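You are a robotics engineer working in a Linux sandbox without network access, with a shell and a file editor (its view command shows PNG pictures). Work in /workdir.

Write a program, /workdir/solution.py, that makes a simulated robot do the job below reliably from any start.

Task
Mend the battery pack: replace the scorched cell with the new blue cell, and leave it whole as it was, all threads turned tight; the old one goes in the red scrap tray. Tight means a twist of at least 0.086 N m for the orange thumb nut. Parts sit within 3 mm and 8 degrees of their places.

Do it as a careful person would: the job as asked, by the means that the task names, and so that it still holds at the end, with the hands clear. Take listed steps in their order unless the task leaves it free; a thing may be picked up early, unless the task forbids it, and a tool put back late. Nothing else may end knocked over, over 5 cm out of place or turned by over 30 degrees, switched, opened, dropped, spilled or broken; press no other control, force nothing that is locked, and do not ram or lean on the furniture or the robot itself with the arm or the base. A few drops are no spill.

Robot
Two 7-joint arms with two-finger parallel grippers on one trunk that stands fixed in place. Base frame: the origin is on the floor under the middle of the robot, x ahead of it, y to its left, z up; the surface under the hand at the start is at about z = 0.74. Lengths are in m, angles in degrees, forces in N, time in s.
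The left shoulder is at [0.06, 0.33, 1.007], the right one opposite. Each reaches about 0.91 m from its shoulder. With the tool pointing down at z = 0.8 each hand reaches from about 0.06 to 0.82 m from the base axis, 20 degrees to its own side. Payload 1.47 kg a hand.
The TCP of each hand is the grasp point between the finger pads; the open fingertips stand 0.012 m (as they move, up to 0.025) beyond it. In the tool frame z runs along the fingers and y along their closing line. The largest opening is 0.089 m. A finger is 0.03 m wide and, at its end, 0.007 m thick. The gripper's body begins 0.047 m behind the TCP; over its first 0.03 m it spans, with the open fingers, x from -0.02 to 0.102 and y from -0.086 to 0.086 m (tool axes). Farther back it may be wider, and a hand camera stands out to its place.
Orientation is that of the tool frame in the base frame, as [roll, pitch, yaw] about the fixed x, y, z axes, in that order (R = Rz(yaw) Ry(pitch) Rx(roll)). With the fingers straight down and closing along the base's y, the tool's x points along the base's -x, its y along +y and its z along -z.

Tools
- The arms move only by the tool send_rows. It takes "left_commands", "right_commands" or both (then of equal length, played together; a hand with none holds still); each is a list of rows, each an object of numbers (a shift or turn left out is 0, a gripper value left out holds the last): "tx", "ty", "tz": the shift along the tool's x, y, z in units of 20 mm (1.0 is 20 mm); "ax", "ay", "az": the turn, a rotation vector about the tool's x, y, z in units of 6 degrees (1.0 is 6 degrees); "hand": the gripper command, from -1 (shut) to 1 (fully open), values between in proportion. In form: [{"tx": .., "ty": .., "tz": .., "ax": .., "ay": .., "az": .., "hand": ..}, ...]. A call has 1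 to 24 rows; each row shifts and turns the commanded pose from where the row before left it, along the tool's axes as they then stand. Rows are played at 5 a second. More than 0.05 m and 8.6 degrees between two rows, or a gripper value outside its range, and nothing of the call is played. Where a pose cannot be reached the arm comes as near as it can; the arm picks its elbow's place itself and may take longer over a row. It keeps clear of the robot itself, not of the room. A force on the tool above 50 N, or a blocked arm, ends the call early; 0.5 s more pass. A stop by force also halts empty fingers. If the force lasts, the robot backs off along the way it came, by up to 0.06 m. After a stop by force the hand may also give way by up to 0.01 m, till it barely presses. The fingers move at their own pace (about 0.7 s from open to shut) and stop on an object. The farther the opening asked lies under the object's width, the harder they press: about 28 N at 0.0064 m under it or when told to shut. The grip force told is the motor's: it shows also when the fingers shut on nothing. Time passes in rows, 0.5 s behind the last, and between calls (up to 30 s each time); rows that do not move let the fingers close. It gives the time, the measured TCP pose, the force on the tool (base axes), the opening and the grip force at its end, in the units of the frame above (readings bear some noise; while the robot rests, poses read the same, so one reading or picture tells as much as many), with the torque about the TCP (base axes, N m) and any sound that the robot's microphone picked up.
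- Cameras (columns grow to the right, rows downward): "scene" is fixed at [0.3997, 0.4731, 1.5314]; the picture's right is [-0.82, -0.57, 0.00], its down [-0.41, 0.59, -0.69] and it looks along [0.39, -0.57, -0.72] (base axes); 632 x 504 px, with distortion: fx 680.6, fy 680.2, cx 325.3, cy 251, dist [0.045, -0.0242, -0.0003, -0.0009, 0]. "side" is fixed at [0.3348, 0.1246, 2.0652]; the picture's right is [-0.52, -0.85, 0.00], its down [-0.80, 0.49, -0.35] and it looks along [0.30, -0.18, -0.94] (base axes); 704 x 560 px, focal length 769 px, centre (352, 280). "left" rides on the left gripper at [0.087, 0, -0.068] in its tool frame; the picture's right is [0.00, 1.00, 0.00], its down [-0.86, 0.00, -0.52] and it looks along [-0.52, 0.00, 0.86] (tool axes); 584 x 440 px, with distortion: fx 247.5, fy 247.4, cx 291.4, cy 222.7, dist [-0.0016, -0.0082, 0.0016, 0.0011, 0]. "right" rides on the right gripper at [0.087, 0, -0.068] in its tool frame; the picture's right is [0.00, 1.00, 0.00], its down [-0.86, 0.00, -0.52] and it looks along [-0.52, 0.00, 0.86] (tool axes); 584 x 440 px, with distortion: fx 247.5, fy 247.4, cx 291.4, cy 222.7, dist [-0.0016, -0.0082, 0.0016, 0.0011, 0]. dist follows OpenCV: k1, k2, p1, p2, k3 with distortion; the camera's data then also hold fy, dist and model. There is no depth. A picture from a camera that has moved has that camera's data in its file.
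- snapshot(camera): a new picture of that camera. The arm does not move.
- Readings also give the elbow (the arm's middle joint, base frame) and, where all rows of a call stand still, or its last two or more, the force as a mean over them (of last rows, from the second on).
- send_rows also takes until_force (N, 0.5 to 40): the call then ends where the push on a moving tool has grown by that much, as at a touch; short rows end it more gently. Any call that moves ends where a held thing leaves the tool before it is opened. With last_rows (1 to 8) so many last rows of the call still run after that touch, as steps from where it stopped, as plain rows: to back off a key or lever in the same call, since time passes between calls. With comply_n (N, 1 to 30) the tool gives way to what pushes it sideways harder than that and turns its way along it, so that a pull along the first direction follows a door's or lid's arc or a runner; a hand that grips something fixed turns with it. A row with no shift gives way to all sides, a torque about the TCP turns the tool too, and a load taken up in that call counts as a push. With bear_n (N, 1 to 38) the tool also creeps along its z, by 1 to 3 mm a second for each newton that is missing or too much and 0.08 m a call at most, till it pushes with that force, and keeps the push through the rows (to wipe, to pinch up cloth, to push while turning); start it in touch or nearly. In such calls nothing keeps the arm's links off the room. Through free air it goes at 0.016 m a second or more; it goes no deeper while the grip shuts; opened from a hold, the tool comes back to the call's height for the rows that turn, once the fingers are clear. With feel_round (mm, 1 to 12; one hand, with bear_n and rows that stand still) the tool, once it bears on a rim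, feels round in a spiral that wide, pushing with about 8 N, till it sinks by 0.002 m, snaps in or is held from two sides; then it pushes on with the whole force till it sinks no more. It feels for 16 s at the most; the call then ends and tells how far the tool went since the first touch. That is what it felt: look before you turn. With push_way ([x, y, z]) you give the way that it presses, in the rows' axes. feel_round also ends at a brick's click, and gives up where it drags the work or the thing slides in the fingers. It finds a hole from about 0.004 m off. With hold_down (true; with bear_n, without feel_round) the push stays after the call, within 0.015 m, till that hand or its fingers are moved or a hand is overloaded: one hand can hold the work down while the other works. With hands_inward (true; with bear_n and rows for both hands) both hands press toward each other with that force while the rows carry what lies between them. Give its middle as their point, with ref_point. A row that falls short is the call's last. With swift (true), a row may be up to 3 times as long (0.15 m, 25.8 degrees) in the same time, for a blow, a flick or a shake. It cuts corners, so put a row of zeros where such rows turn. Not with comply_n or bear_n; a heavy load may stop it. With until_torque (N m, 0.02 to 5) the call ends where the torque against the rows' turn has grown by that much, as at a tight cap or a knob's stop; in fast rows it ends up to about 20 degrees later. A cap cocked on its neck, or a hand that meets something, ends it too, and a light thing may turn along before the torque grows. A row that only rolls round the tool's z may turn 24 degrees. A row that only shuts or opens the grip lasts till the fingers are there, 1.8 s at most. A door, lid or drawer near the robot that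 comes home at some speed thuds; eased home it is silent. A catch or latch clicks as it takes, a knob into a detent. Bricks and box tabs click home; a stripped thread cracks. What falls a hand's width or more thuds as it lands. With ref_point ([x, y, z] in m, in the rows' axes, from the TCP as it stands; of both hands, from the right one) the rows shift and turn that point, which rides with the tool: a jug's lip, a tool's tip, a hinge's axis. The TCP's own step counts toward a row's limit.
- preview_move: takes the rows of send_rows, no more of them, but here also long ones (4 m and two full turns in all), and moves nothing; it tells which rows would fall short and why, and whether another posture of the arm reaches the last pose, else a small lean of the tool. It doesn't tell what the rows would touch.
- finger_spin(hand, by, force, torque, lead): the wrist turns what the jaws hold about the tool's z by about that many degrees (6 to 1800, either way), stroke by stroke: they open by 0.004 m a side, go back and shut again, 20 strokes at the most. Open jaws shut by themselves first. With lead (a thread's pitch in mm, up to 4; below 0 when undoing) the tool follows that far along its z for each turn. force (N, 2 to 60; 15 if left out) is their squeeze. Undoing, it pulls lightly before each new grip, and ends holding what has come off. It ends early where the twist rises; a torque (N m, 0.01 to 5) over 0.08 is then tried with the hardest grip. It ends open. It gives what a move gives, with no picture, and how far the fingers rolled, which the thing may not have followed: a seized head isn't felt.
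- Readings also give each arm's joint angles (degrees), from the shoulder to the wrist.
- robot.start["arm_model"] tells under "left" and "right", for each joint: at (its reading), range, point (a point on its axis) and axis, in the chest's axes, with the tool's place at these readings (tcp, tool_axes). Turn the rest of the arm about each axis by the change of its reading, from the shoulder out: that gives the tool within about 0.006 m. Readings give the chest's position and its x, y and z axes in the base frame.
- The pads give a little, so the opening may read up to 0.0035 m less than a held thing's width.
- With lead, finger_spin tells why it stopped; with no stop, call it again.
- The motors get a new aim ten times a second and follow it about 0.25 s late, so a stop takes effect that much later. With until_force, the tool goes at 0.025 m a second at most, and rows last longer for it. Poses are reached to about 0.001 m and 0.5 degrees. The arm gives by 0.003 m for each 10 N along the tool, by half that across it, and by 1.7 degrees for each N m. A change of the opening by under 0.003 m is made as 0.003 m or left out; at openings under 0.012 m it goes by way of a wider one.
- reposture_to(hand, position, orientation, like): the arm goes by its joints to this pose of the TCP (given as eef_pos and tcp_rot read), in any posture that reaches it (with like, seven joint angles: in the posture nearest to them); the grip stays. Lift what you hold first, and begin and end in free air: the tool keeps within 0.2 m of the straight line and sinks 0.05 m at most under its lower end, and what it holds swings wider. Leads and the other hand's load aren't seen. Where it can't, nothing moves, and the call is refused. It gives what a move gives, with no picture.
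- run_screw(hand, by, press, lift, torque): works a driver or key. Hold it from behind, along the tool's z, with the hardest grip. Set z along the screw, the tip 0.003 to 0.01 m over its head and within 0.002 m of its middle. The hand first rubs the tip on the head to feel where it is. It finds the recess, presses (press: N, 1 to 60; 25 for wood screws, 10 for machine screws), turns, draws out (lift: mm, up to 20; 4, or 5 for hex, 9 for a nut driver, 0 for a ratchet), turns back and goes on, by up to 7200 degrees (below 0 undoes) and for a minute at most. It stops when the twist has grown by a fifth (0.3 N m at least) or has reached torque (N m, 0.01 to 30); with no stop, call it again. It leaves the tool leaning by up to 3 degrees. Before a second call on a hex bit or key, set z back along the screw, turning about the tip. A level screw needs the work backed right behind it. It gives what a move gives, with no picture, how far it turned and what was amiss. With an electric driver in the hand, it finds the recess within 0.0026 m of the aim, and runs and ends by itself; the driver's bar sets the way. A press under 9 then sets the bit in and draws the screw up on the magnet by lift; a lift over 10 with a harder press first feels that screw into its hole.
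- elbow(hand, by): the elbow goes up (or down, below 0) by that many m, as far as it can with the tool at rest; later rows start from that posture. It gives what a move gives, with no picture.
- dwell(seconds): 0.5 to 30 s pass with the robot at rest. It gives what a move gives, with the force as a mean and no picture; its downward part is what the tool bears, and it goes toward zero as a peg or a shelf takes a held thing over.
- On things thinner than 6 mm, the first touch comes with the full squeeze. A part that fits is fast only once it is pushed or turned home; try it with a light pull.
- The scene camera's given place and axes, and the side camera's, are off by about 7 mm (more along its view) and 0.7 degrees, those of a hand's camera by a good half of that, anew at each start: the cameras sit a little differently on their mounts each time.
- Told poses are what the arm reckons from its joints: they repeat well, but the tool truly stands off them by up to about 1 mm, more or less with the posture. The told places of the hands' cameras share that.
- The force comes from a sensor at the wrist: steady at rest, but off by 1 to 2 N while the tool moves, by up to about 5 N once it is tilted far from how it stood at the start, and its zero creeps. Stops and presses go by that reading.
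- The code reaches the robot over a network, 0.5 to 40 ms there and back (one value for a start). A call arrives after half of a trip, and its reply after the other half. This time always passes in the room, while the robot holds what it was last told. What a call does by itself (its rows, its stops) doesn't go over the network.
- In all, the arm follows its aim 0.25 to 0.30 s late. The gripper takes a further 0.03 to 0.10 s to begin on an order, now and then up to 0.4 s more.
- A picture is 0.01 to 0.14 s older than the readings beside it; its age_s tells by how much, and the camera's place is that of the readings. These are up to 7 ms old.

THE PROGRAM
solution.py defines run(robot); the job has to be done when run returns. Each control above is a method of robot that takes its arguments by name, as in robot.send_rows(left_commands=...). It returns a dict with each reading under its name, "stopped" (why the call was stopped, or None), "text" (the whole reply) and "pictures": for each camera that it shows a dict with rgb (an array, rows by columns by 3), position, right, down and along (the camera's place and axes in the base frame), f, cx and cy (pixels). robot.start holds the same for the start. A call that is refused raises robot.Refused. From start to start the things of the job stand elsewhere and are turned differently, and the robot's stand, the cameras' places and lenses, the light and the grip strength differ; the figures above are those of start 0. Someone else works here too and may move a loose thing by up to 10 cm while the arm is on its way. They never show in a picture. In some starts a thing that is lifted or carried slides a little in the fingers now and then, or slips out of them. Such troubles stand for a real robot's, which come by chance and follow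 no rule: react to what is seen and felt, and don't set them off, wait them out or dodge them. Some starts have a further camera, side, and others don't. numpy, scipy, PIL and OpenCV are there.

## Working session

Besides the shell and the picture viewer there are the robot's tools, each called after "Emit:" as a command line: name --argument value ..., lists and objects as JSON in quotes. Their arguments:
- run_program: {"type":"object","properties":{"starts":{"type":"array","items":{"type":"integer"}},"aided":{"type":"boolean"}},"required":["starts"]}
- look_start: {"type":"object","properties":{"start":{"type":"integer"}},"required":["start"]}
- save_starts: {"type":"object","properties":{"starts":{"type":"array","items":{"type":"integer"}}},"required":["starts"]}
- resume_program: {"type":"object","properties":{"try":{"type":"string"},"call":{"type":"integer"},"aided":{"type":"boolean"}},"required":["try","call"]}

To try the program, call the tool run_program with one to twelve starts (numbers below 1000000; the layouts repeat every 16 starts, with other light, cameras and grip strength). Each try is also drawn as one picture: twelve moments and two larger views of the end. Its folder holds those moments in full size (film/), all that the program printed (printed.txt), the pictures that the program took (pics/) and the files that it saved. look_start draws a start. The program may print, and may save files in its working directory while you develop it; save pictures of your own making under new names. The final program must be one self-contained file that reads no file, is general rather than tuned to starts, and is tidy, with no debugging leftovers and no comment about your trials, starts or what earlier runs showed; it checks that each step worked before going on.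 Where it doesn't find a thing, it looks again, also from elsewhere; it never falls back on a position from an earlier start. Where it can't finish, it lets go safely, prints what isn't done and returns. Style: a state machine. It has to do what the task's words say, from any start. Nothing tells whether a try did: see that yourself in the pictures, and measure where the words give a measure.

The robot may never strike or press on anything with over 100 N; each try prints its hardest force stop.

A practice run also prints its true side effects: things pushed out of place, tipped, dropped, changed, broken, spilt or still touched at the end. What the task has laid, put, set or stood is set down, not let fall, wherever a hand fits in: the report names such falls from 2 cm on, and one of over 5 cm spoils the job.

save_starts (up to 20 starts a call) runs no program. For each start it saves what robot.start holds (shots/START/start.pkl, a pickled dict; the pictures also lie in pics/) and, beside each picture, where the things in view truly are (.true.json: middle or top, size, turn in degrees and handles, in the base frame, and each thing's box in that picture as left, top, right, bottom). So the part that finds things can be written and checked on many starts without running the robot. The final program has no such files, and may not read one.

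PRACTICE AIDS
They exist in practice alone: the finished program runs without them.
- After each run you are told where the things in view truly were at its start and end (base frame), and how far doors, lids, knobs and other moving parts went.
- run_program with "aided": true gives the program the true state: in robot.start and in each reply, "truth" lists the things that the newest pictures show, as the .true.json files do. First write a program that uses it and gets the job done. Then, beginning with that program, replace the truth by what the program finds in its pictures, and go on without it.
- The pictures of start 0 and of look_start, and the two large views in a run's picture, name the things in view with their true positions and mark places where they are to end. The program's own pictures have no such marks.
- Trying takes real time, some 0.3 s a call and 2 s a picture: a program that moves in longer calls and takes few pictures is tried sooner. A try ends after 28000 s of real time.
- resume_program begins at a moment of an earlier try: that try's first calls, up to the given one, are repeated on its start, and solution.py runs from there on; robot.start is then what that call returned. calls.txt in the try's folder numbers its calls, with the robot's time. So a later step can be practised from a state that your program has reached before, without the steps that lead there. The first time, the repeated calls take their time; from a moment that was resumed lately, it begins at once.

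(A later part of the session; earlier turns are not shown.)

```bash
cd /workdir && cat src/d_job.py | head -520
```

```text
# ------------------------------------------------------------------------------ workbench

class Bench:
    """What is known of the table and the things on it, and the looking that keeps it true."""

    def __init__(self, robot):
        self.arms = [Arm(robot, "left"), Arm(robot, "right")]
        self.active = None      # the arm at work; the other stands by
        self.holder, self.scrap = make_holder(), make_scrap_tray()
        self.cover, self.board = make_cover(), make_board()
        self.nuts = [make_nut(-STUD_X), make_nut(STUD_X)]
        self.new_cell, self.old_cell = make_new_cell(), make_old_cell()
        self.cells = [self.old_cell, self.new_cell]
        self.parts = [self.cover, self.board, *self.nuts, *self.cells]
        self.grid = map_grid(WORK_AREA)
        self.room = np.zeros(self.grid.shape[:2])       # the width of bare mat round each spot

    def use(self, arm):
        for other in self.arms:
            if other is not arm:
                other.stand_by()
        self.active = arm
        return arm

    def nearest_arm(self, pose):
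        return min(self.arms, key=lambda arm: apart(pose, frame(arm.shoulder)) + 0.05 * arm.balks_near(pose))

    def pose_of(self, thing):
        if thing.place is Place.PACK:
            return self.holder.pose @ thing.seat
        for arm in self.arms:
            if arm.held is thing:
                return arm.pose @ arm.grasp
        return thing.pose

    def lose(self, part, why):
        """Note that a part has to be searched for; returns the setback to raise."""
        part.pose, part.place = self.pose_of(part), Place.LOST
        return Setback(f"the {part.name} {why}")

    def load(self, pose, but=None):
        """Boxes round what the holder carries, were it at `pose`."""
        boxes = placed(pose, self.holder.boxes[1:])
        for part in self.parts:
            if part.place is Place.PACK and part is not but:
                boxes += placed(pose @ part.seat, part.boxes)
        return boxes

    def standing(self, but=None):
        """Boxes round every known thing on the table."""
        boxes = []
        if but is not self.holder and self.holder.pose is not None:
            boxes += placed(self.holder.pose, self.holder.boxes[:1]) + self.load(self.holder.pose, but)
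        for thing in (self.scrap, *self.parts):
            resting = thing.place in (Place.TABLE, Place.SCRAP, Place.ASKEW)
            if resting and thing is not but and thing.pose is not None:
                boxes += placed(thing.pose, thing.boxes)
        return boxes

    def obstacles(self, but=None):
        return np.vstack([box_points(box) for box in self.standing(but)])

    def in_hand(self, view):
        return [box for arm in self.arms if arm.held is not None and arm.mount is view.mount
                for box in placed(view.tool @ arm.grasp, arm.held.boxes)]

    def fit_standing(self, views, thing, start, reach=6.0):
        """Fit a thing that stands on the table or on a tray's floor."""
        others = self.standing(thing)

        def blockers(pose, view):
            return others + self.in_hand(view) + (self.load(pose) if thing is self.holder else [])

        def slack(height):
            return ON_TABLE + (0.0, 0.0, height, 0.0, 0.0, 0.0)

        if thing in (self.holder, self.scrap):
            trusted = any(arm.calibrated and arm.mount is views[0].mount for arm in self.arms)
            return fit(views, thing.pieces, at_height(start, TABLE), slack(0.0 if trusted else 0.005),
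                       blockers, reach)
        loose = fit(views, thing.pieces, start, slack(0.002), blockers, reach).pose
        floor = TABLE + (TRAY_FLOOR if loose[2, 3] > TABLE + TRAY_FLOOR / 2 else 0.0)
        return fit(views, thing.pieces, at_height(loose, floor), ON_TABLE, blockers, 4.0)

    def sightings(self, view, thing):
        """The poses at which one view shows an upright thing, nearest its last place first."""
        def starts():
            blockers = self.standing(thing) + self.in_hand(view)
            if thing.pose is None:
                yield from guesses(view, thing, WORK_AREA, blockers)
                return
            yield thing.pose
            area = [(max(low, middle - 0.15), min(high, middle + 0.15))
                    for middle, (low, high) in zip(thing.pose[:2, 3], WORK_AREA)]
            for pose in sorted(guesses(view, thing, area, blockers), key=lambda pose: apart(pose, thing.pose)):
                yield pose if pose[:2, 0] @ thing.pose[:2, 0] >= 0 else pose @ turn("z", 180.0)

        support, visible = thing.clarity
        for start in starts():
            result = self.fit_standing([view], thing, start, reach=10.0)
            expected = thing.pose is not None and apart(result.pose, thing.pose) < 0.005
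            if (result.holds(support, 0.6 * visible if expected else visible)
                    and self.details_show(view, thing, result.pose)):
                yield result.pose

    def details_show(self, view, thing, pose):
        """Whether the details show that tell a thing from a likeness with much the same outline."""
        if thing in self.nuts:      # upright, it turns up its dark bore
            bore, face = (view.values(view.image[..., 0], transform(pose, ring)) for ring in (NUT_BORE, NUT_FACE))
            return bore.mean() < 0.85 * np.median(face)
        if thing is self.holder and thing.pose is None:     # on a picture of the pack, no nuts stand out
            faces = [transform(pose @ nut.seat, NUT_FACE) for nut in self.nuts]
            shares = [view.values(view.masks["orange"], face).mean() for face in faces if view.sees(face).all()]
            return min(shares, default=0.0) > 0.5
        return True

    def spot(self, view, thing):
        """Look for an upright thing in one view and note where it is; returns whether it shows."""
        pose = next(self.sightings(view, thing), None)
        if pose is not None:
            thing.pose = pose
        return pose is not None

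    def spot_in(self, views, thing):
        """Likewise, but a new place counts only once a second view bears it out, which it
        doesn't for a picture of the thing on a leaflet."""
        earlier = [] if thing.pose is None else [thing.pose]
        for view in views:
            fresh = []
            for pose in self.sightings(view, thing):
                if any(apart(pose, other) < 0.015 for other in earlier):
                    thing.pose = pose
                    return True
                fresh.append(pose)
            earlier += fresh
        return False

    def seated_at(self, views, part):
        """Where a part is that sits on or a little over its seat in the pack, or None."""
        seat = self.holder.pose @ part.seat
        if part in self.cells:      # its neighbours leave little but its cap in view
            cap, colour = transform(seat, CELL_CAP), "brown" if part is self.old_cell else "white"
            shares = [view.values(view.patches[colour], cap).mean() for view in views if view.sees(cap).all()]
            return seat if shares and np.mean(shares) > 0.7 else None
        others = [box for other in self.parts if other.place is Place.PACK and other is not part
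                  and other.seat[2, 3] + other.height > part.seat[2, 3] + part.height
                  for box in placed(self.pose_of(other), other.boxes)]
        slack = np.array([0.002, 0.002, 0.005, 0.01, 0.01, 0.01])
        results = [fit(views, part.pieces, raised(seat, rise), slack, lambda pose, view: others, 5.0)
                   for rise in (0.0, 0.005, 0.015, 0.03)]
        result = max(results, key=lambda result: result.support)
        return result.pose if result.holds(support=0.4 if part in self.nuts else 0.5) else None

    def stations(self, arm):
        """Poses from which an arm's camera takes in its side of the table."""
        spots = ((0.40, 0.18, -160.0), (0.58, 0.14, -160.0), (0.56, 0.30, -110.0), (0.50, 0.10, 100.0))
        return [arm.drawn_in(hand_pose((x, y * arm.sign, 1.04), heading * arm.sign))
                for x, y, heading in spots]

    def look_from(self, arm, pose):
        self.use(arm).travel(arm.drawn_in(pose))
        if arm.held is None and arm.opening < MAX_OPENING - 0.003:
            arm.fingers(MAX_OPENING)
        return arm.look()

    def search(self, thing):
        """Look for an upright thing from above its last place, then all over the table."""
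        arms = [arm for arm in self.arms if arm.held is not None] or self.arms
        plan = [(arm, pose) for arm in arms for pose in self.stations(arm)]
        if thing.pose is not None:
            arm = arms[0] if len(arms) == 1 else self.nearest_arm(thing.pose)
            plan[:0] = [(arm, hand_pose((*thing.pose[:2, 3], SEARCH_HEIGHT), heading * arm.sign))
                        for heading in (-160.0, -70.0, 100.0)]
        if not self.spot_in((self.look_from(arm, pose) for arm, pose in plan), thing):
            raise Setback(f"the {thing.name} can't be found")

    def calibrate(self, arm):
        """Find how the camera sits on the hand from views all round the closed pack."""
        if self.holder.pose is None:
            self.search(self.holder)
        start = at_height(self.holder.pose, TABLE)
        rounds = zip(np.linspace(-158.0, 134.0, 7) * arm.sign, (0.97, 0.91, 0.94, 0.91, 0.94, 0.91, 0.93))
        views = [self.look_from(arm, hand_pose((*start[:2, 3], height), heading) @ frame((0.015, 0.0, 0.0)))
                 for heading, height in rounds]
        pieces = self.holder.pieces + [Piece(transform(nut.seat, nut.body), "orange") for nut in self.nuts]
        for reach in (16.0, 4.0):
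            result = fit(views, pieces, start, ON_TABLE,
                         lambda pose, view: placed(pose @ self.cover.seat, self.cover.boxes),
                         reach, calibrate=True)
            start = result.pose
            for view in views:
                view.mount = result.mount
        if not result.holds():
            self.holder.pose = None
            raise Setback("the views of the pack don't agree")
        self.holder.pose, arm.mount, arm.calibrated = result.pose, result.mount, True
        return views

    def mat_evidence(self, view):
        return evidence(view, np.where(view.masks["mat"], 1.0, -1.0), self.grid, TABLE,
                        self.standing() + self.in_hand(view))

    def chart_room(self, bare):
        padded = np.pad(bare, 1).astype(np.uint8)
        self.room = cv2.distanceTransform(padded, cv2.DIST_L2, 3)[1:-1, 1:-1] * MAP_STEP

    def room_at(self, points):
        """The least width of bare mat round some points."""
        cells = np.round((points[:, :2] - self.grid[0, 0]) / MAP_STEP).astype(int)
        cells = np.clip(cells, 0, np.array(self.room.shape) - 1)
        return self.room[cells[:, 0], cells[:, 1]].min(initial=1.0)

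    def check_grasp(self, arm, view):
        """Measure how the held thing sits in the fingers now; it may have slid down or pitched."""
        thing, (shift, pitch) = arm.held, arm.held.play
        pads = frame(transform(view.tool, (0.0, 0.0, PAD_MIDDLE))) @ turn("z", arm.heading(view.tool))
        slack = np.array([shift, 0.0005, 0.004, 0.005, pitch, 0.005]) + 2e-5

        def attempt(slide, lean):
            start = nudged(view.tool @ arm.grasp, np.array([0.0, 0.0, -slide, 0.0, lean, 0.0]), pads)
            return fit([view], thing.pieces, start, slack, reach=7.0, pivot=pads)

        result = attempt(0.0, 0.0)
        if not result.holds(support=0.75):
            slides = np.arange(max(-0.016, -thing.height / 4), min(thing.height, 0.03), 0.004)
            tries = [attempt(slide, lean) for slide in slides for lean in {-2 * pitch, 0.0, 2 * pitch}]
            result = max([result, *tries], key=lambda result: result.support
                         - 8.0 * np.linalg.norm((result.pose - view.tool @ arm.grasp)[:3, 3]))
        if result.holds(support=0.45):
            arm.grasp = inverse(view.tool) @ result.pose


class Finder:
    """Finds a part that got away, however it has landed."""

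    def __init__(self, bench):
        self.bench = bench

    def look_round(self, point, height):
        arm = self.bench.nearest_arm(frame(point))
        x, y = max(point[0], 0.36), np.clip(point[1], 0.17 - SIDE_LIMIT, SIDE_LIMIT - 0.17)
        headings = (np.array([-150.0, -60.0, 30.0, 120.0]) + RANDOM.uniform(-10.0, 10.0)) * arm.sign
        if abs(arm.heading(arm.pose) - headings[-1]) < abs(arm.heading(arm.pose) - headings[0]):
            headings = headings[::-1]
        self.bench.use(arm).rise_to(height)
        return [self.bench.look_from(arm, hand_pose((x, y, height), heading) @ frame((0.05, 0.0, 0.0)))
                for heading in headings]

    def supported(self, part, pose, slack=0.005):
        """Whether a pose has the part resting on the table or on a known thing."""
        height = transform(pose, part.points)[:, 2].min() - TABLE
        if height < TRAY_FLOOR + slack:
            return height > -2 * slack
        return gap_between(placed(pose, part.boxes), self.bench.standing(part)) < 0.008

    def candidates(self, views, part, radius):
        """Rough poses that fit the views, the likeliest first."""
        matcher = Silhouettes(views, part, self.bench.standing(part))
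        poses = [matcher.best_pose(seed) for seed in matcher.seeds(part.pose[:3, 3], radius, count=4)]
        poses = [pose for pose in poses if matcher.agreement(pose) > 0.2 and self.supported(part, pose, 0.014)]
        return sorted(poses, key=lambda pose: 0.5 * apart(pose, part.pose) - matcher.agreement(pose)
                      + 0.6 * max(0.0, matcher.agreement(pose, scale=1.5)))[:2]

    def rough_poses(self, part):
        bench = self.bench
        views = self.look_round(transform(part.pose, part.middle), SEARCH_HEIGHT)
        if apart(part.pose, bench.holder.pose) < 0.2:
            bench.spot_in(views, bench.holder)
            seated = None if part.seat is None else bench.seated_at(views, part)
            if seated is not None:
                yield seated
        yield from self.candidates(views, part, radius=0.25)
        views += [bench.look_from(arm, pose) for arm in bench.arms for pose in bench.stations(arm)]
        yield from self.candidates(views, part, radius=1.0)

    def right_way_round(self, matcher, pose, part):
        """Of the poses with about the same silhouette, the one that the part is really in.
        Where its two ends look alike, it is taken to point much as it did before."""
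        def flipped(pose, axis):
            return pose @ frame(part.middle) @ turn(axis, 180.0) @ frame(-part.middle)

        middle = transform(pose, [part.middle])
        below = middle - np.outer(np.arange(0.0, 0.02, 0.004), UP)
        tops = [corners([box])[:, 2].max() for box in matcher.known
                if box.colour is not None and box_distance(box, below).min() == 0.0]
        floor = max([top for top in tops if top < middle[0, 2]], default=TABLE + TRAY_FLOOR / 2)

        def merit(way):
            if part.marks is not None:
                return matcher.marks_show(way)
            return matcher.agreement(way) - 30.0 * abs(transform(way, part.points)[:, 2].min() - floor)

        best = max(pose, flipped(pose, "x"), key=merit)
        return best if best[:3, 0] @ part.pose[:3, 0] >= 0.0 else flipped(best, "z")

    def measure(self, views, part, rough):
        """The part's exact pose, from close views round a rough one, or None."""
        known = self.bench.standing(part)
        matcher = Silhouettes(views, part, known)

        def fitted(start, slack=ANYHOW, reach=6.0):
            result = fit(views, outlines(part, start), start, slack, lambda pose, view: known, reach,
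                         pivot=frame(transform(start, part.middle)))
            return result._replace(support=result.support * (matcher.agreement(result.pose) > 0.3))

        best = fitted(rough)
        for reach in (6.0, 12.0, 20.0):
            if best.holds(support=0.65):
                break
            loose = self.right_way_round(matcher, matcher.best_pose(transform(rough, part.middle)), part)
            best = max(best, fitted(loose, reach=reach), fitted(levelled(part, loose), reach=reach),
                       key=lambda result: result.support)
            if matcher.agreement(loose) < 0.3:
                break
        if not best.holds(support=0.45):
            blurred = part.round and matcher.agreement(loose) > 0.6 and self.supported(part, loose)
            return loose if blurred else None
        level = levelled(part, best.pose)
        gap = transform(level, part.points)[:, 2].min() - TABLE
        in_tray = gap > TRAY_FLOOR / 2 and self.bench.room_at(transform(level, [part.middle])) == 0.0
        flat = fitted(raised(level, TRAY_FLOOR * in_tray - gap), ON_TABLE)
        if gap < 2 * TRAY_FLOOR and flat.support > best.support - 0.1:
            best = flat
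        return self.right_way_round(matcher, best.pose, part) if self.supported(part, best.pose) else None

    def place_of(self, part, pose):
        bench, upright = self.bench, np.radians(tilt_of(pose)) * max(part.length, part.height) < 0.005
        if part.seat is not None:
            seat = bench.holder.pose @ part.seat
            square = part.round or abs(pose[:3, 1] @ seat[:3, 0]) < 0.03
            rise = pose[2, 3] - seat[2, 3] - (THREAD_LENGTH if part in bench.nuts else 0.0)
            if upright and square and apart(pose, seat) < 0.003 and rise < 0.003:
                return Place.PACK
            if part in bench.cells and apart(pose, seat) < 0.008 and tilt_of(pose) < 20.0 and rise < 0.018:
                part.fallen = True      # it leans in its socket, and the usual grip squares it up
                return Place.PACK
        if part is bench.old_cell and not part.fallen:
            inside = np.abs(transform(inverse(bench.scrap.pose) @ pose, part.points)[:, :2]).max(axis=0)
            if np.all(inside < (bench.scrap.length / 2, bench.scrap.width / 2)):
                return Place.SCRAP
        return Place.TABLE if upright and pose[2, 3] < TABLE + TRAY_FLOOR + 0.003 else Place.ASKEW

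    def find(self, part):
        bench = self.bench
        for rough in self.rough_poses(part):
            height = max(0.91, transform(rough, part.points)[:, 2].max() + 0.09)
            views = self.look_round(transform(rough, part.middle), height)
            pose = bench.seated_at(views, part) if part in bench.cells and part.seat is not None else None
            if pose is None:
                pose = self.measure(views, part, rough)
            if pose is not None:
                part.place = self.place_of(part, pose)
                part.pose = frame(pose[:3, 3]) @ turn("z", yaw_of(pose)) if part.place is Place.TABLE else pose
                return
        raise Setback(f"the {part.name} can't be found")


# -------------------------------------------------------------------------------- handling

# A tool pose at which the fingers span a thing, and the side to have on top afterwards.
Grip = namedtuple("Grip", "cost tool span top")


def drawn_back(tool, rise):
    """A tool pose lifted in the plane of the fingers, so that they slide past what they span."""
    way = UP - tool[2, 1] * tool[:3, 1]
    return frame(rise * way / way[2]) @ tool


def off_the_walls(tool):
    return np.abs(transform(tool, corners(hand_boxes(0.018)))[:, 1]).max() < SIDE_LIMIT


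def stance(thing, grasp, top=UP):
    """A held thing's pose when it rests over the origin, `top` up, with the hand's heading 0."""
    across = (grasp[1, :3] @ top) * top - grasp[1, :3]
    across /= np.linalg.norm(across)
    axes = np.array([np.cross(across, top), across, top])
    return frame(-np.r_[(axes @ thing.middle)[:2], (thing.points @ top).min()], axes)


def turns_left(thing, top):
    """How many quarter turns in the fingers make a thing upright from having `top` up."""
    if abs(top[2]) > 0.5:
        return 0 if top[2] > 0.0 else 2
    return 1 if thing.round or abs(top[0]) > 0.5 else 2


def closing_frames(thing, pose):
    """Turns of a thing's own frame that bring y across two of its opposite sides."""
    spins = [turn("x", angle) for angle in (0.0, 90.0, 180.0, 270.0)]
    if not thing.round:
        return spins
    level = turn("z", np.degrees(np.arctan2(pose[2, 1], pose[2, 0])))
    return [level @ spin for spin in spins + [turn("z", angle) for angle in range(15, 360, 15)]]


def righting_grips(thing, pose):
    """Grips on a thing as it lies, each with a side that pitching the hand can then bring on top.
    The cheap ones hold well, near its middle, and bring it nearest to upright."""
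    core = box_points(thing.boxes[0], (0.008, 0.008, 0.005))
    if thing.round:     # the pads touch a rod only along a line
        core = np.outer(np.linspace(*np.unique(thing.body[:, 2]), 30), UP)
    middle = transform(pose, thing.middle)
    body, core = (transform(pose, points) - middle for points in (thing.points, core))
    radius = max(thing.length, thing.height) / 2 + 0.015
    pads = lattice(np.arange(-radius, radius, 0.002), [0.0], np.arange(-radius, radius, 0.002))
    shifts = pads - PAD_MIDDLE * UP
    ranks = np.cumsum(np.arange(24))    # of the pad positions to offer: the best, and ever fewer others

    def awkward(pitch):
        return 0.15 * ((pitch - 15.0) / 60.0) ** 4 + 0.001 * abs(pitch)

    for spin, pitch in product(closing_frames(thing, pose), range(-30, 61, 15)):
        across = (pose @ spin)[:3, 1]
        span = np.ptp(body @ across)
        if abs(across[2]) > 0.6 or span > MAX_OPENING - 0.006:
            continue
        heading, roll = np.degrees([np.arctan2(across[0], -across[1]), -np.arcsin(across[2])])
        axes = hand_pose(middle, heading, pitch, roll)[:3, :3]
        hand = corners(hand_boxes(span)) @ axes.T
        x, z = np.unique(np.round(core @ axes[:, ::2], 4), axis=0).T[:, None] - shifts.T[::2, :, None]
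        inset = np.minimum(0.015 - np.abs(x), np.minimum(fingertip(span) - z, z + 0.010))
        hold = inset.clip(0.0, 0.004).sum(axis=1)
        hold /= hold.max()

        def overhang(up):
            return (body @ up).min() + 0.001 - (hand @ up).min() - shifts @ axes.T @ up

        costs = 0.5 * (1.0 - hold) + 2.0 * np.linalg.norm(pads, axis=1) + awkward(pitch) + 0.3 * abs(across[2])
        costs[(hold < 0.1) | (z.min(axis=1) < -0.030) | (overhang(UP) > 0.0)] = np.inf
        for top in (sign * spin[:3, axis] for axis in (0, 2) for sign in (1.0, -1.0)):
            up, turns = pose[:3, :3] @ top, turns_left(thing, top)
            final_pitch = np.degrees(np.arctan2(up @ axes[:, 0], -up @ axes[:, 2]))
            if -33.0 < final_pitch < 65.0:
                gap = overhang(up).clip(0.0)    # left under the thing when the hand meets the table
                total = costs + turns + awkward(final_pitch) + 15.0 * gap + RANDOM.uniform(0, 0.08, len(gap))
                total[gap > (0.008 if thing.round and turns else 0.0)] = np.inf
                ranked = np.argsort(total)[:np.isfinite(total).sum()]
                for i in ranked[ranks[ranks < len(ranked)]]:
                    yield Grip(total[i], frame(middle + axes @ shifts[i], axes), span, top)


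class Handler:
    """Picking things up, setting them down and fitting them into the pack."""

    def __init__(self, bench):
        self.bench = bench
        self.tried = []     # the tool poses of grips tried on things that lay askew

    def grips(self, thing, pose, pitch):
        """The tool poses that grip a thing standing at `pose`."""
        in_row = thing.place is Place.PACK and thing not in self.bench.nuts
        pads = (0.0, 0.0, thing.grip_height + 0.0003 * pitch - PAD_MIDDLE)
        return [pose @ hand_pose(pads, heading, pitch) @ frame((0.0, 0.0, -PAD_MIDDLE))
                for heading in range(0, 360, 15 if thing.round and not in_row else 180)]

    def choose_grip(self, thing, onward):
        """The arm and the grip, in the thing's frame, that suit both ends of its way best.

        `onward(arm, grasp)` tells the stretch needed where the thing is to go."""
        bench, pose = self.bench, self.bench.pose_of(thing)
        obstacles, choices = bench.obstacles(thing), []
        for pitch in (0.0, 10.0, 20.0) if thing in bench.cells else (0.0,):
            for tool in self.grips(thing, pose, pitch):
                room = 0.02 if thing.place is Place.PACK else clearance(tool, thing.opening, obstacles)
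                for arm in bench.arms:
                    if room > 0.002 and arm.reaches(tool, MAX_STRETCH + 0.012):
                        there = onward(arm, inverse(tool) @ pose)
                        cost = (max(arm.stretch(tool), there, 0.56) + 10 * max(0.0, there - MAX_STRETCH)
                                + 0.002 * pitch + 4 * max(0.0, 0.02 - room) + 0.01 * arm.stretch(tool)
                                + 0.00002 * abs(arm.sign * arm.heading(tool) + 120.0) + 0.1 * arm.balks_near(tool))
                        choices.append((cost, arm, inverse(pose) @ tool))
        if not choices:
            thing.pose, thing.place = pose, Place.ASKEW
            raise Setback(f"the {thing.name} can't be gripped in the usual way where it stands")
        return min(choices, key=lambda choice: choice[0])[1:]

    def pack_vantage(self, arm, tool):
        """A pose beside the pack, near the tool pose given, with the plate in plain view."""
        pose = self.bench.holder.pose
        across = pose[:3, 1] * np.sign(pose[:3, 1] @ (arm.shoulder - pose[:3, 3]))
        aside = 0.075 if arm.held is None or arm.held.round else 0.14
        position = (*(pose[:3, 3] + aside * across)[:2], max(arm.carry_height(tool), 0.92))
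        poses = [hand_pose(position, yaw_of(pose) + side) for side in (0.0, 180.0)]
        return arm.drawn_in(min(poses, key=lambda pose: abs(arm.heading(pose) - arm.heading(tool))
                                + 1000 * (not arm.reaches(pose, 1.0))))

    def close_in(self, arm, target, tool_for):
        """Look at a standing thing from two sides, ending at the pose `tool_for()` over it.

        Returns the last view, or None if the thing wasn't where it was expected."""
        bench, before, tool = self.bench, target.pose, tool_for()
        if target is bench.holder:
            vantage = self.pack_vantage(arm, tool)
        else:
            heading, height = arm.heading(tool), max(arm.carry_height(tool), tool[2, 3] + 0.04)
            vantage = arm.drawn_in(hand_pose((*tool[:2, 3], height), heading - np.sign(heading) * 70.0))
        arm.travel(vantage)
        views = [arm.look()]
        if not bench.spot(views[0], target):
            if target in bench.parts:
                raise bench.lose(target, "isn't standing where it was")
            bench.search(target)
            return None
        if apart(target.pose, before) > 0.02:
            return None
        if arm.held is not None:
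            bench.check_grasp(arm, views[0])
        arm.travel(arm.drawn_in(tool_for()))
        views.append(arm.look())
        result = bench.fit_standing(views, target, target.pose)
        if not result.holds(support=0.55):
            return None
        target.pose = result.pose
        return views[1]

    def view_pack(self, arm):
        """Look at the pack from where the hand is and from beside it; returns the two views."""
```

```bash
cd /workdir && sed -n 520,800p src/d_job.py
```

```text
        """Look at the pack from where the hand is and from beside it; returns the two views."""
        bench = self.bench
        for _ in range(3):
            before, views = bench.holder.pose, [arm.look()]
            arm.travel(self.pack_vantage(arm, arm.pose))
            views.append(arm.look())
            if not bench.spot(views[1], bench.holder):
                bench.search(bench.holder)
            if apart(bench.holder.pose, before) < 0.005:
                break
        return views

    def rise_over_seat(self, views, part):
        """How far over its seat a part is seen to sit; it counts as lost if it isn't there."""
        pose = self.bench.seated_at(views, part)
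        seat = self.bench.pose_of(part)
        if pose is None or apart(pose, seat) > 0.003:
            raise self.bench.lose(part, "doesn't show in its place")
        return pose[2, 3] - seat[2, 3]

    def over(self, tool, thing, gap=0.015):
        """A tool pose drawn back until the fingertips are clear of a thing, or of the pack's studs."""
        top = transform(self.bench.pose_of(thing), thing.points)[:, 2].max()
        if thing.place is Place.PACK:
            top = TABLE + STUD_TOP + 0.005
        return drawn_back(tool, top + gap - transform(tool, corners(hand_boxes(0.018)))[:, 2].min())

    def descend(self, arm, tool, thing):
        """Lower the open fingers round a thing; returns whether they got there."""
        arm.move(self.over(tool, thing, gap=0.007))
        arm.feel(tool, force=4.0)
        if arm.pose[2, 3] - tool[2, 3] > 0.002:
            arm.move(self.over(tool, thing), step=0.01)
            return False
        return True

    def reach_for(self, thing, onward=lambda arm, grasp: 0.0):
        """Bring a hand's open fingers round an upright thing; returns the arm."""
        bench = self.bench
        target = bench.holder if thing.place is Place.PACK else thing
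        for _ in range(4):
            arm, grip = self.choose_grip(thing, onward)
            bench.use(arm).fingers(0.07 if thing.fallen and thing.place is Place.PACK else thing.opening)
            if (self.close_in(arm, target, lambda: self.over(bench.pose_of(thing) @ grip, thing))
                    and self.descend(arm, bench.pose_of(thing) @ grip, thing)):
                return arm
        raise bench.lose(thing, "can't be got between the fingers")

    def grip(self, arm, thing, span=None):
        """Shut the fingers on a thing and check that it is between them."""
        opening = arm.opening
        arm.fingers(0.0)
        arm.span = arm.opening
        if abs(arm.span - (span or thing.width)) > 0.004:
            arm.fingers(opening)
            raise self.bench.lose(thing, "isn't between the fingers")

    def hold(self, arm, thing, top=UP):
        """Note that the gripped thing now goes with the hand, centred and squared by the fingers."""
        pose = self.bench.pose_of(thing)
        if thing.place is not Place.ASKEW:
            flipped = not thing.round and pose[:2, 0] @ arm.pose[:2, 0] < 0
            pose = frame(pose[:3, 3]) @ turn("z", arm.heading(arm.pose) + 180.0 * flipped)
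        arm.grasp = inverse(arm.pose) @ pose
        arm.grasp[1, 3] -= transform(arm.grasp, thing.middle)[1]
        arm.held, arm.top, thing.place, thing.fallen = thing, top, Place.HAND, False

    def lift(self, arm, *waypoints):
        """Lift the thing just gripped without forcing it; if it sticks, put it back."""
        thing, start = arm.held, arm.pose
        for goal in waypoints:
            if all(arm.feel(goal, force=6.0) for _ in range(3)):
                arm.feel(start, force=3.0)
                self.let_go(arm, Place.LOST)
                raise Setback(f"the {thing.name} doesn't come free")

    def take(self, thing, onward=lambda arm, grasp: 0.0):
        """Pick an upright thing up from the table or out of the pack; returns the arm."""
        in_pack = thing.place is Place.PACK
        arm = self.reach_for(thing, onward)
        self.grip(arm, thing)
        self.hold(arm, thing)
        self.lift(arm, raised(arm.pose, STUD_TOP + 0.006 - thing.seat[2, 3] if in_pack else 0.02))
        if in_pack:
            self.bench.check_grasp(arm, arm.look())
        return arm

    def arm_for(self, tool, opening, obstacles, room=0.002):
        """The arm that best gets its open fingers to a pose that may slant, or None."""
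        arms = [arm for arm in self.bench.arms
                if arm.reaches(tool) and arm.reaches(at_height(tool, SEARCH_HEIGHT), 1.0)]
        if arms and off_the_walls(tool) and all(
                clearance(drawn_back(tool, rise), opening, obstacles) > room
                for rise in (0.0, 0.02, 0.04, 0.07)):
            return min(arms, key=lambda arm: arm.stretch(tool) + arm.balks_near(tool))
        return None

    def choose_righting_grip(self, thing):
        """The arm, the cheapest grip that it gets to and the opening to go there with, or None.
        A grip like one tried before costs more."""
        def cost(grip):
            return grip.cost + 0.4 * sum(
                apart(grip.tool, tool) < 0.015 and angle_between(grip.tool, tool) < 20.0
                for tool in self.tried)

        obstacles = self.bench.obstacles(thing)
        grips = sorted(righting_grips(thing, thing.pose), key=cost)
        for (play, room), grip in product(((0.012, 0.002), (0.005, 0.0003)), grips):
            opening = min(grip.span + play, MAX_OPENING)
            arm = self.arm_for(grip.tool, opening, obstacles, room)
            if arm is not None:
                self.tried.append(grip.tool)
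                return arm, grip, opening
        return None

    def take_askew(self, thing, arm, grip, opening):
        """Pick a thing up as it lies, level it and lift it clear; returns the arm."""
        bench, pose = self.bench, thing.pose
        hover = self.over(grip.tool, thing)
        bench.use(arm).rise_to(SEARCH_HEIGHT)
        arm.travel(arm.drawn_in(at_height(hover, SEARCH_HEIGHT)))
        arm.fingers(opening)
        if arm.feel(hover, force=5.0, step=0.008):
            arm.rise_to(SEARCH_HEIGHT)
            raise Setback(f"something is in the way of the {thing.name}")
        if Silhouettes([arm.look()], thing, bench.standing(thing)).agreement(pose) < -0.1:
            raise bench.lose(thing, "has moved")
        if not self.descend(arm, grip.tool, thing):
            raise bench.lose(thing, "can't be got between the fingers")
        self.grip(arm, thing, grip.span)
        self.hold(arm, thing, grip.top)
        level = pose if thing.round else levelled(thing, pose)
        level = raised(level, (transform(pose, thing.points) - transform(level, thing.points))[:, 2].max() + 0.003)
        rise = 0.02
        if apart(pose, bench.holder.pose) < 0.09:
            rise = max(rise, TABLE + STUD_TOP + 0.006 - transform(level, thing.points)[:, 2].min())
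        tool = level @ inverse(pose) @ arm.pose
        self.lift(arm, tool, raised(tool, rise))
        return arm

    def lower(self, arm, tool, beyond=0.006, step=0.003):
        """Lower the hand until what it holds is borne; returns how far above `tool` that is."""
        for _ in range(3):
            before = arm.pose[2, 3]
            touched = arm.feel(raised(tool, -beyond), 3.0, step)
            gap = arm.pose[2, 3] - tool[2, 3]
            if not touched or gap < 0.002 or before - arm.pose[2, 3] < 0.001:
                break
        return gap

    def let_go(self, arm, place):
        """Open the fingers and lift them clear."""
        thing = arm.held
        thing.pose, thing.place, arm.held = arm.pose @ arm.grasp, place, None
        arm.fingers(min(arm.span + thing.opening - thing.width, MAX_OPENING))
        arm.move(arm.drawn_in(self.over(arm.pose, thing)), step=0.012)

    def set_down(self, arm, pose, place):
        """Set the held thing down at a pose and see that it stays there."""
        bench, thing, upright = self.bench, arm.held, arm.top[2] > 0.5
        arm.travel(arm.drawn_in(raised(pose @ inverse(arm.grasp), 0.03)))
        bench.check_grasp(arm, arm.look())
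        tool = pose @ inverse(arm.grasp)
        arm.move(raised(tool, 0.014), step=0.01)
        self.lower(arm, tool, beyond=0.012, step=0.0015)
        self.let_go(arm, place)
        thing.pose = pose
        if not upright or not bench.spot(arm.look(), thing):
            thing.place = Place.LOST

    def parking_spot(self, arm, arms):
        """A bare spot near the pack for the held thing, where all the arms given get at it and,
        if it isn't upright yet, where there is room to turn it further."""
        bench, thing = self.bench, arm.held
        obstacles = bench.obstacles(thing)
        hemmed = [placed(part.pose, part.boxes)[0] for part in bench.parts if part.place is Place.ASKEW]
        hand = np.vstack([box_points(box, (0.02, 0.02, 0.02)) for box in hand_boxes(arm.span)])
        resting = raised(stance(thing, arm.grasp, arm.top), TABLE)
        turns = turns_left(thing, arm.top)
        grips = sorted(righting_grips(thing, resting), key=lambda grip: grip.cost) if turns else []
        grips = [grip for grip in grips if turns_left(thing, grip.top) < turns][:45:3]

        def suits(spot, margin):
            pose, above = spot @ resting, spot @ hand_pose((TABLE + 0.05) * UP, 0.0)
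            tool, box = pose @ inverse(arm.grasp), placed(pose, thing.boxes)[0]
            low = transform(tool, hand)
            return (arm.reaches(tool, 0.60) and not arm.balks_near(tool)
                    and all(each.reaches(above, 0.60) for each in arms)
                    and bench.room_at(box_points(box)) > 0.03 * margin
                    and bench.room_at(low[low[:, 2] < TABLE + 0.025]) > 0.0
                    and box_distance(box, obstacles).min() > 0.05 * margin
                    and gap_between([box], hemmed) > 0.10 * margin
                    and clearance(tool, arm.span + 0.02, obstacles) > 0.015 * margin
                    and off_the_walls(tool)
                    and (not grips or margin < 0.5
                         or any(self.arm_for(spot @ grip.tool, grip.span + 0.02, obstacles)
                                for grip in grips)))

        wish = bench.holder.pose[:2, 3] + (-0.15, 0.10 * arm.sign)
        places = bench.grid[::8, ::8][bench.room[::8, ::8] > 0.01]
        places = places[places[:, 0] > 0.32]
        places = places[np.argsort(np.linalg.norm((places - wish) * (1.8, 1.0), axis=1))]
        headings = (-150.0, -90.0, 90.0, -30.0) if thing.round else (-90.0, 90.0, -155.0, -30.0)
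        for margin, count in ((1.0, 400), (0.5, len(places)), (0.25, len(places))):
            for (x, y), heading in product(places[:count], (*headings, -120.0, -60.0, 60.0, 120.0)):
                spot = frame((x, y, 0.0)) @ turn("z", heading * arm.sign)
                if (heading in headings or margin < 1.0) and suits(spot, margin):
                    return spot @ resting
        raise Setback(f"there is no room on the table for the {thing.name}")

    def park(self, arm, arms=None):
        """Set the held thing down on a bare spot of the table."""
        bench, thing = self.bench, arm.held
        for _ in range(3):
            pose = self.parking_spot(arm, arms or [arm])
            tool = pose @ inverse(arm.grasp)
            arm.travel(at_height(tool, arm.carry_height(tool)))
            view = arm.look()
            bench.check_grasp(arm, view)
            taken = morphed(bench.mat_evidence(view) < -0.5, cv2.MORPH_ERODE, 5)
            near = np.linalg.norm(bench.grid - pose[:2, 3], axis=-1) < 0.11
            bench.chart_room((bench.room > 0.0) & ~(near & taken))
            if bench.room_at(transform(pose, box_points(thing.boxes[0]))) > 0.012:
                break
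        self.set_down(arm, pose, Place.TABLE)

    def take_to(self, thing, onward):
        """Pick a thing up with a hand that reaches where it is to go, by way of the table if need be."""
        arm = self.take(thing, onward)
        if onward(arm, arm.grasp) > MAX_STRETCH + 0.012:
            self.park(arm, self.bench.arms)
            if thing.place is not Place.TABLE:
                raise Setback(f"the {thing.name} didn't stay where it was put")
            arm = self.take(thing, onward)
        return arm

    def seat_pose(self, arm, thing, grasp, lift=0.0):
        """The tool pose that brings a thing, held as `grasp`, to its seat in the pack."""
        seat = raised(self.bench.holder.pose @ thing.seat, lift)
        if thing in self.bench.nuts:
            poses = [frame(seat[:3, 3]) @ turn("z", -150.0 * arm.sign) @ stance(thing, grasp)]
        elif thing.round:
            poses = [seat @ turn("z", side) @ stance(thing, grasp) for side in (0.0, 180.0)]
        else:
            poses = [seat]
        return min((pose @ inverse(grasp) for pose in poses),
                   key=lambda tool: round(arm.stretch(tool), 3) + 10 * (not arm.reaches(tool, 1.0))
                   + 1e-6 * arm.sign * arm.heading(tool))

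    def install(self, thing, mouth, lift=0.0):
        """Fetch a thing and lower it onto its seat; `mouth` is the height, over that, at which it
        meets its guide. Returns the arm, still holding it."""
        bench, clear = self.bench, STUD_TOP + 0.006 - thing.seat[2, 3] - lift

        def onward(arm, grasp):
            tool = self.seat_pose(arm, thing, grasp)
            return arm.stretch(tool) if arm.reaches(tool, 1.0) else 1.0

        def tool_at(height, shift=(0.0, 0.0)):
            return frame((*shift, 0.0)) @ self.seat_pose(arm, thing, arm.grasp, lift + height)

        arm = self.take_to(thing, onward)
        for shift in ((0.0, 0.0), (0.0, 0.0), (0.001, 0.0), (-0.001, 0.0), (0.0, 0.001), (0.0, -0.001)):
            view = self.close_in(arm, bench.holder, lambda: tool_at(clear))
            if view is None:
                continue
            bench.check_grasp(arm, view)
            arm.move(tool_at(clear, shift))
            if clear - mouth > 0.012:
                arm.feel(tool_at(mouth + 0.005, shift), force=3.0)
            gap = self.lower(arm, tool_at(0.0, shift))
            if 0.0025 < gap < mouth + 0.003:
                arm.play([PAUSE] * 15, bear_n=4.0, comply_n=1.0)
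                gap = self.lower(arm, at_height(arm.pose, tool_at(0.0)[2, 3]))
            if gap <= 0.0025:
                return arm
            arm.feel(raised(arm.pose, clear - gap), force=8.0)
        raise Setback(f"the {thing.name} doesn't go onto its seat")
```

```bash
cd /workdir && cat src/e_fsm.py
```

```text
# --------------------------------------------------------------------------- state machine

class State(Enum):
    SURVEY = "finding the pack"
    CALIBRATE = "calibrating the hand cameras"
    UNDO_NUT = "taking the thumb nuts off"
    LIFT_COVER = "lifting the cover off"
    LIFT_BOARD = "lifting the contact board off"
    INSPECT_CELLS = "finding the scorched cell"
    SCRAP_CELL = "putting the scorched cell in the scrap tray"
    FIT_CELL = "fitting the new cell"
    FIT_BOARD = "refitting the contact board"
    FIT_COVER = "refitting the cover"
    FIT_NUT = "putting the thumb nuts back on"
    TIGHTEN_NUT = "tightening the thumb nuts"
    CHECK = "checking the mended pack"
    DONE = "done"
    # These come between the steps above whenever a part is astray.
    EMPTY_HAND = "setting a part down"
    FIND_PART = "looking for a part"
    RIGHT_PART = "standing a part up again"


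class Job:
    """Each state has a method of its name; those of the job's steps return the next step."""

    VISITS_PER_STATE = 16
    STROKE = 240.0
    STROKES_PER_THREAD = THREAD_LENGTH / THREAD_PITCH * 360.0 / STROKE
    SNUG, TIGHT, AMPLY_TIGHT = 0.04, 0.092, 0.11    # N m; 0.086 is asked for

    def __init__(self, robot):
        self.robot = robot
        self.bench = Bench(robot)
        self.handler, self.finder = Handler(self.bench), Finder(self.bench)
        self.views = {}
        self.tight = []

    def run(self):
        step, visits = State.SURVEY, Counter()
        while step is not State.DONE:
            state = self.interruption() or step
            visits[state, step] += 1
            if visits[state, step] > self.VISITS_PER_STATE:
                self.give_up(step)
                return
            try:
                step = getattr(self, state.name.lower())() or step
            except (Setback, self.robot.Refused) as setback:
                print(f"Setback while {state.value}: {setback}.")
        print("The pack is mended and the scorched cell is in the scrap tray.")

    def parts_in(self, place):
        return [part for part in self.bench.parts if part.place is place]

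    def interruption(self):
        for place, state in ((Place.HAND, State.EMPTY_HAND), (Place.LOST, State.FIND_PART),
                             (Place.ASKEW, State.RIGHT_PART)):
            if self.parts_in(place):
                return state
        return None

    def give_up(self, step):
        for arm in self.bench.arms:
            try:
                if arm.held is not None:
                    self.handler.park(arm)
                arm.stand_by()
            except (Setback, self.robot.Refused) as setback:
                print(f"While letting go: {setback}.")
        states = list(State)
        left = states[states.index(step):states.index(State.DONE)]
        print("Not done: " + "; ".join(state.value for state in left) + ".")

    def empty_hand(self):
        self.handler.park(next(arm for arm in self.bench.arms if arm.held is not None))

    def find_part(self):
        self.finder.find(self.parts_in(Place.LOST)[0])

    def right_part(self):
        handler, askew = self.handler, self.parts_in(Place.ASKEW)
        for part in askew:
            approach = handler.choose_righting_grip(part)
            if approach is not None:
                handler.park(handler.take_askew(part, *approach))
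                return
        part = askew[0]
        for other in self.parts_in(Place.TABLE):
            if gap_between(placed(other.pose, other.boxes), placed(part.pose, part.boxes)) < other.height:
                handler.park(handler.take(other))
                break
        part.fallen = False
        raise self.bench.lose(part, "lies where no hand can get at it")

    def survey(self):
        bench = self.bench
        for arm in bench.arms:
            self.views[arm] = [bench.look_from(arm, pose) for pose in bench.stations(arm)[:2]]
        if not bench.spot_in([view for arm in bench.arms[::-1] for view in self.views[arm]], bench.holder):
            bench.search(bench.holder)
        return State.CALIBRATE

    def calibrate(self):
        bench, views = self.bench, []
        for arm in bench.arms[::-1]:
            if not arm.calibrated:
                self.views[arm] += bench.calibrate(arm)
        for arm in bench.arms:
            for view in self.views[arm]:
                view.mount = arm.mount
                views.append(view)
        bare = np.any([bench.mat_evidence(view) > 0.5 for view in views], axis=0)
        bench.chart_room(morphed(bare, cv2.MORPH_CLOSE, 3))
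        for thing in (bench.new_cell, bench.scrap):
            if not bench.spot_in(views, thing):
                bench.search(thing)
        return State.UNDO_NUT

    def regrip(self, arm, nut, way):
        """Turn the open hand back to the start of a stroke and grip a nut on its axis; `way` is 1
        to do it up and -1 to undo it. Returns the twist that the sensor reads with no load."""
        ends = np.array([-150.0, -150.0 + self.STROKE]) * arm.sign
        position = self.bench.pose_of(nut)[:3, 3] + (nut.grip_height + 0.7 * THREAD_LENGTH) * UP
        tool = hand_pose(position, way * max(way * ends))
        arm.fingers(nut.opening)
        back = arm.heading(arm.pose) - arm.heading(tool)
        if abs(back) > 8.0:
            arm.roll(back)
        arm.move(tool)
        idle = arm.twist_after(0.0)
        self.handler.grip(arm, nut)
        return idle

    def stroke(self, arm, nut, way):
        self.regrip(arm, nut, way)
        arm.roll(way * self.STROKE, feed=way * self.STROKE / 360.0 * THREAD_PITCH)

    def careful_stroke(self, arm, nut):
        """Do a nut up in small steps, and stop before the twist turns the whole pack or the pads
        slip far. Returns the twist that the nut has taken three times."""
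        idle, twists, turned = self.regrip(arm, nut, 1), [0.0] * 3, 0.0
        while turned < self.STROKE - 10.0:
            step = 3.0 if max(twists[-4:]) > self.SNUG else 10.0
            twists.append(arm.twist_after(step) - idle)
            turned += step
            firm = sorted(twists)[-3]
            if firm >= self.AMPLY_TIGHT or np.sum(np.array(twists) > 0.07) >= 14:
                break
        return firm

    def leave_nut(self, arm, nut):
        """Lift the hand off a nut; returns how far over its seat the nut is seen to stand."""
        arm.fingers(nut.opening)
        arm.move(arm.drawn_in(raised(arm.pose, 0.03)), step=0.012)
        return self.handler.rise_over_seat(self.handler.view_pack(arm), nut)

    def undo_nut(self):
        bench, handler = self.bench, self.handler
        mounted = [nut for nut in bench.nuts if nut.place is Place.PACK]
        if not mounted:
            return State.LIFT_COVER
        nut = mounted[0]
        arm = handler.reach_for(nut)
        for strokes in range(1, 20):
            self.stroke(arm, nut, -1)
            if strokes > self.STROKES_PER_THREAD + 0.5:
                handler.hold(arm, nut)
                arm.grasp = inverse(hand_pose((nut.grip_height - 0.001) * UP, 0.0))
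                if not arm.feel(raised(arm.pose, 0.016), force=3.5, step=0.002):
                    handler.park(arm)
                    return State.UNDO_NUT
                arm.held, nut.place = None, Place.PACK
        self.leave_nut(arm, nut)
        raise Setback("the thumb nut doesn't come off")

    def lift_cover(self):
        if self.bench.cover.place is not Place.PACK:
            return State.LIFT_BOARD
        self.handler.park(self.handler.take(self.bench.cover))
        return State.LIFT_COVER

    def lift_board(self):
        if self.bench.board.place is not Place.PACK:
            return State.INSPECT_CELLS
        self.handler.park(self.handler.take(self.bench.board))
        return State.LIFT_BOARD

    def cell_tops(self):
        """The whiteness of each socket's cell top, seen from over the open pack."""
        bench = self.bench
        arm = bench.nearest_arm(bench.holder.pose)
        view = bench.look_from(arm, hand_pose((*bench.holder.pose[:2, 3], 0.92), -155.0 * arm.sign))
        if not bench.spot(view, bench.holder):
            bench.search(bench.holder)
            raise Setback("the pack has moved")
        caps = [transform(bench.holder.pose @ frame((x, 0.0, PLATE_TOP)), CELL_CAP) for x in SOCKETS_X]
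        if not view.sees(np.vstack(caps)).all():
            raise Setback("the cells aren't all in view")
        return np.array([np.median(view.values(view.image.min(axis=2), cap)) for cap in caps])

    def inspect_cells(self):
        bench, tops = self.bench, self.cell_tops()
        darkest, next_darkest = np.sort(tops)[:2]
        if darkest > 0.65 * next_darkest:
            raise Setback("no cell stands out as scorched")
        bench.old_cell.seat = bench.new_cell.seat = frame((SOCKETS_X[tops.argmin()], 0.0, PLATE_TOP))
        bench.old_cell.place = Place.PACK
        del bench.holder.boxes[1 + tops.argmin()]
        return State.SCRAP_CELL

    def scrap_pose(self, arm, grasp):
        """The tool pose that stands the held cell in the scrap tray, as near its middle as it reaches."""
        choices, tool = [], stance(self.bench.old_cell, grasp) @ inverse(grasp)
        for x, y, heading in product((0.0, -0.03, 0.03), (0.0, -0.018, 0.018), range(-150, 135, 30)):
            spot = frame(transform(self.bench.scrap.pose, (x, y, TRAY_FLOOR))) @ turn("z", heading * arm.sign)
            cost = max(arm.stretch(spot @ tool), 0.60) + 0.5 * np.hypot(x, y) + 1e-5 * heading
            choices.append((cost, spot @ tool))
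        return min(choices, key=lambda choice: choice[0])[1]

    def scrap_cell(self):
        bench, handler, cell = self.bench, self.handler, self.bench.old_cell
        if cell.place is Place.SCRAP:
            return State.FIT_CELL
        arm = handler.take_to(cell, lambda arm, grasp: arm.stretch(self.scrap_pose(arm, grasp)))
        for _ in range(4):
            if handler.close_in(arm, bench.scrap, lambda: raised(self.scrap_pose(arm, arm.grasp), 0.06)):
                handler.set_down(arm, self.scrap_pose(arm, arm.grasp) @ arm.grasp, Place.SCRAP)
                return State.SCRAP_CELL
        raise Setback("the scrap tray can't be made out")

    def fit_cell(self):
        bench, handler, cell = self.bench, self.handler, self.bench.new_cell
        if not cell.fitted:
            handler.let_go(handler.install(cell, mouth=SOCKET_TOP - PLATE_TOP), Place.PACK)
        tops = self.cell_tops()
        if tops.min() < 0.65 * np.median(tops):
            raise bench.lose(cell, "doesn't show in its socket")
        return State.FIT_BOARD

    def refit(self, part, mouth):
        handler = self.handler
        if not part.fitted:
            arm = handler.install(part, mouth)
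            handler.let_go(arm, Place.PACK)
            if handler.rise_over_seat(handler.view_pack(arm), part) > 0.002:
                handler.take(part)
                raise Setback(f"the {part.name} isn't down on its seat")

    def fit_board(self):
        self.refit(self.bench.board, mouth=0.030)
        return State.FIT_COVER

    def fit_cover(self):
        self.refit(self.bench.cover, mouth=0.019)
        return State.FIT_NUT

    def fit_nut(self):
        loose = [nut for nut in self.bench.nuts[::-1] if not nut.fitted]
        if not loose:
            return State.TIGHTEN_NUT
        nut = loose[0]
        arm = self.handler.install(nut, mouth=0.010, lift=THREAD_LENGTH)
        arm.held, nut.place = None, Place.PACK
        for _ in range(int(self.STROKES_PER_THREAD) - 1):
            self.stroke(arm, nut, 1)
        if self.leave_nut(arm, nut) > 0.7 * THREAD_LENGTH:
            raise Setback("the thumb nut hasn't run down its thread")
        return State.FIT_NUT

    def tighten_nut(self):
        if not all(nut.fitted for nut in self.bench.nuts):
            return State.FIT_NUT
        loose = [nut for nut in self.bench.nuts if nut not in self.tight]
        if not loose:
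            return State.CHECK
        nut = loose[0]
        arm = self.handler.reach_for(nut)
        for _ in range(12):
            twist = self.careful_stroke(arm, nut)
            if twist >= self.TIGHT:
                break
        if self.leave_nut(arm, nut) > 0.003 or twist < self.TIGHT:
            raise Setback("the thumb nut doesn't come tight")
        self.tight.append(nut)
        return State.TIGHTEN_NUT

    def check(self):
        """Look the finished work over; whatever is amiss goes back to its step."""
        bench, handler = self.bench, self.handler
        if bench.old_cell.place is not Place.SCRAP:
            self.scrap_cell()
            return State.CHECK
        bench.search(bench.scrap)
        view = bench.active.look()
        if Silhouettes([view], bench.old_cell, []).agreement(bench.old_cell.pose) < 0.0:
            raise bench.lose(bench.old_cell, "doesn't show in the scrap tray")
        bench.search(bench.holder)
        if handler.rise_over_seat(handler.view_pack(bench.active), bench.cover) > 0.003:
            self.tight.clear()
            return State.TIGHTEN_NUT
        for arm in bench.arms:
            arm.stand_by()
        return State.DONE


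def run(robot):
    Job(robot).run()
```

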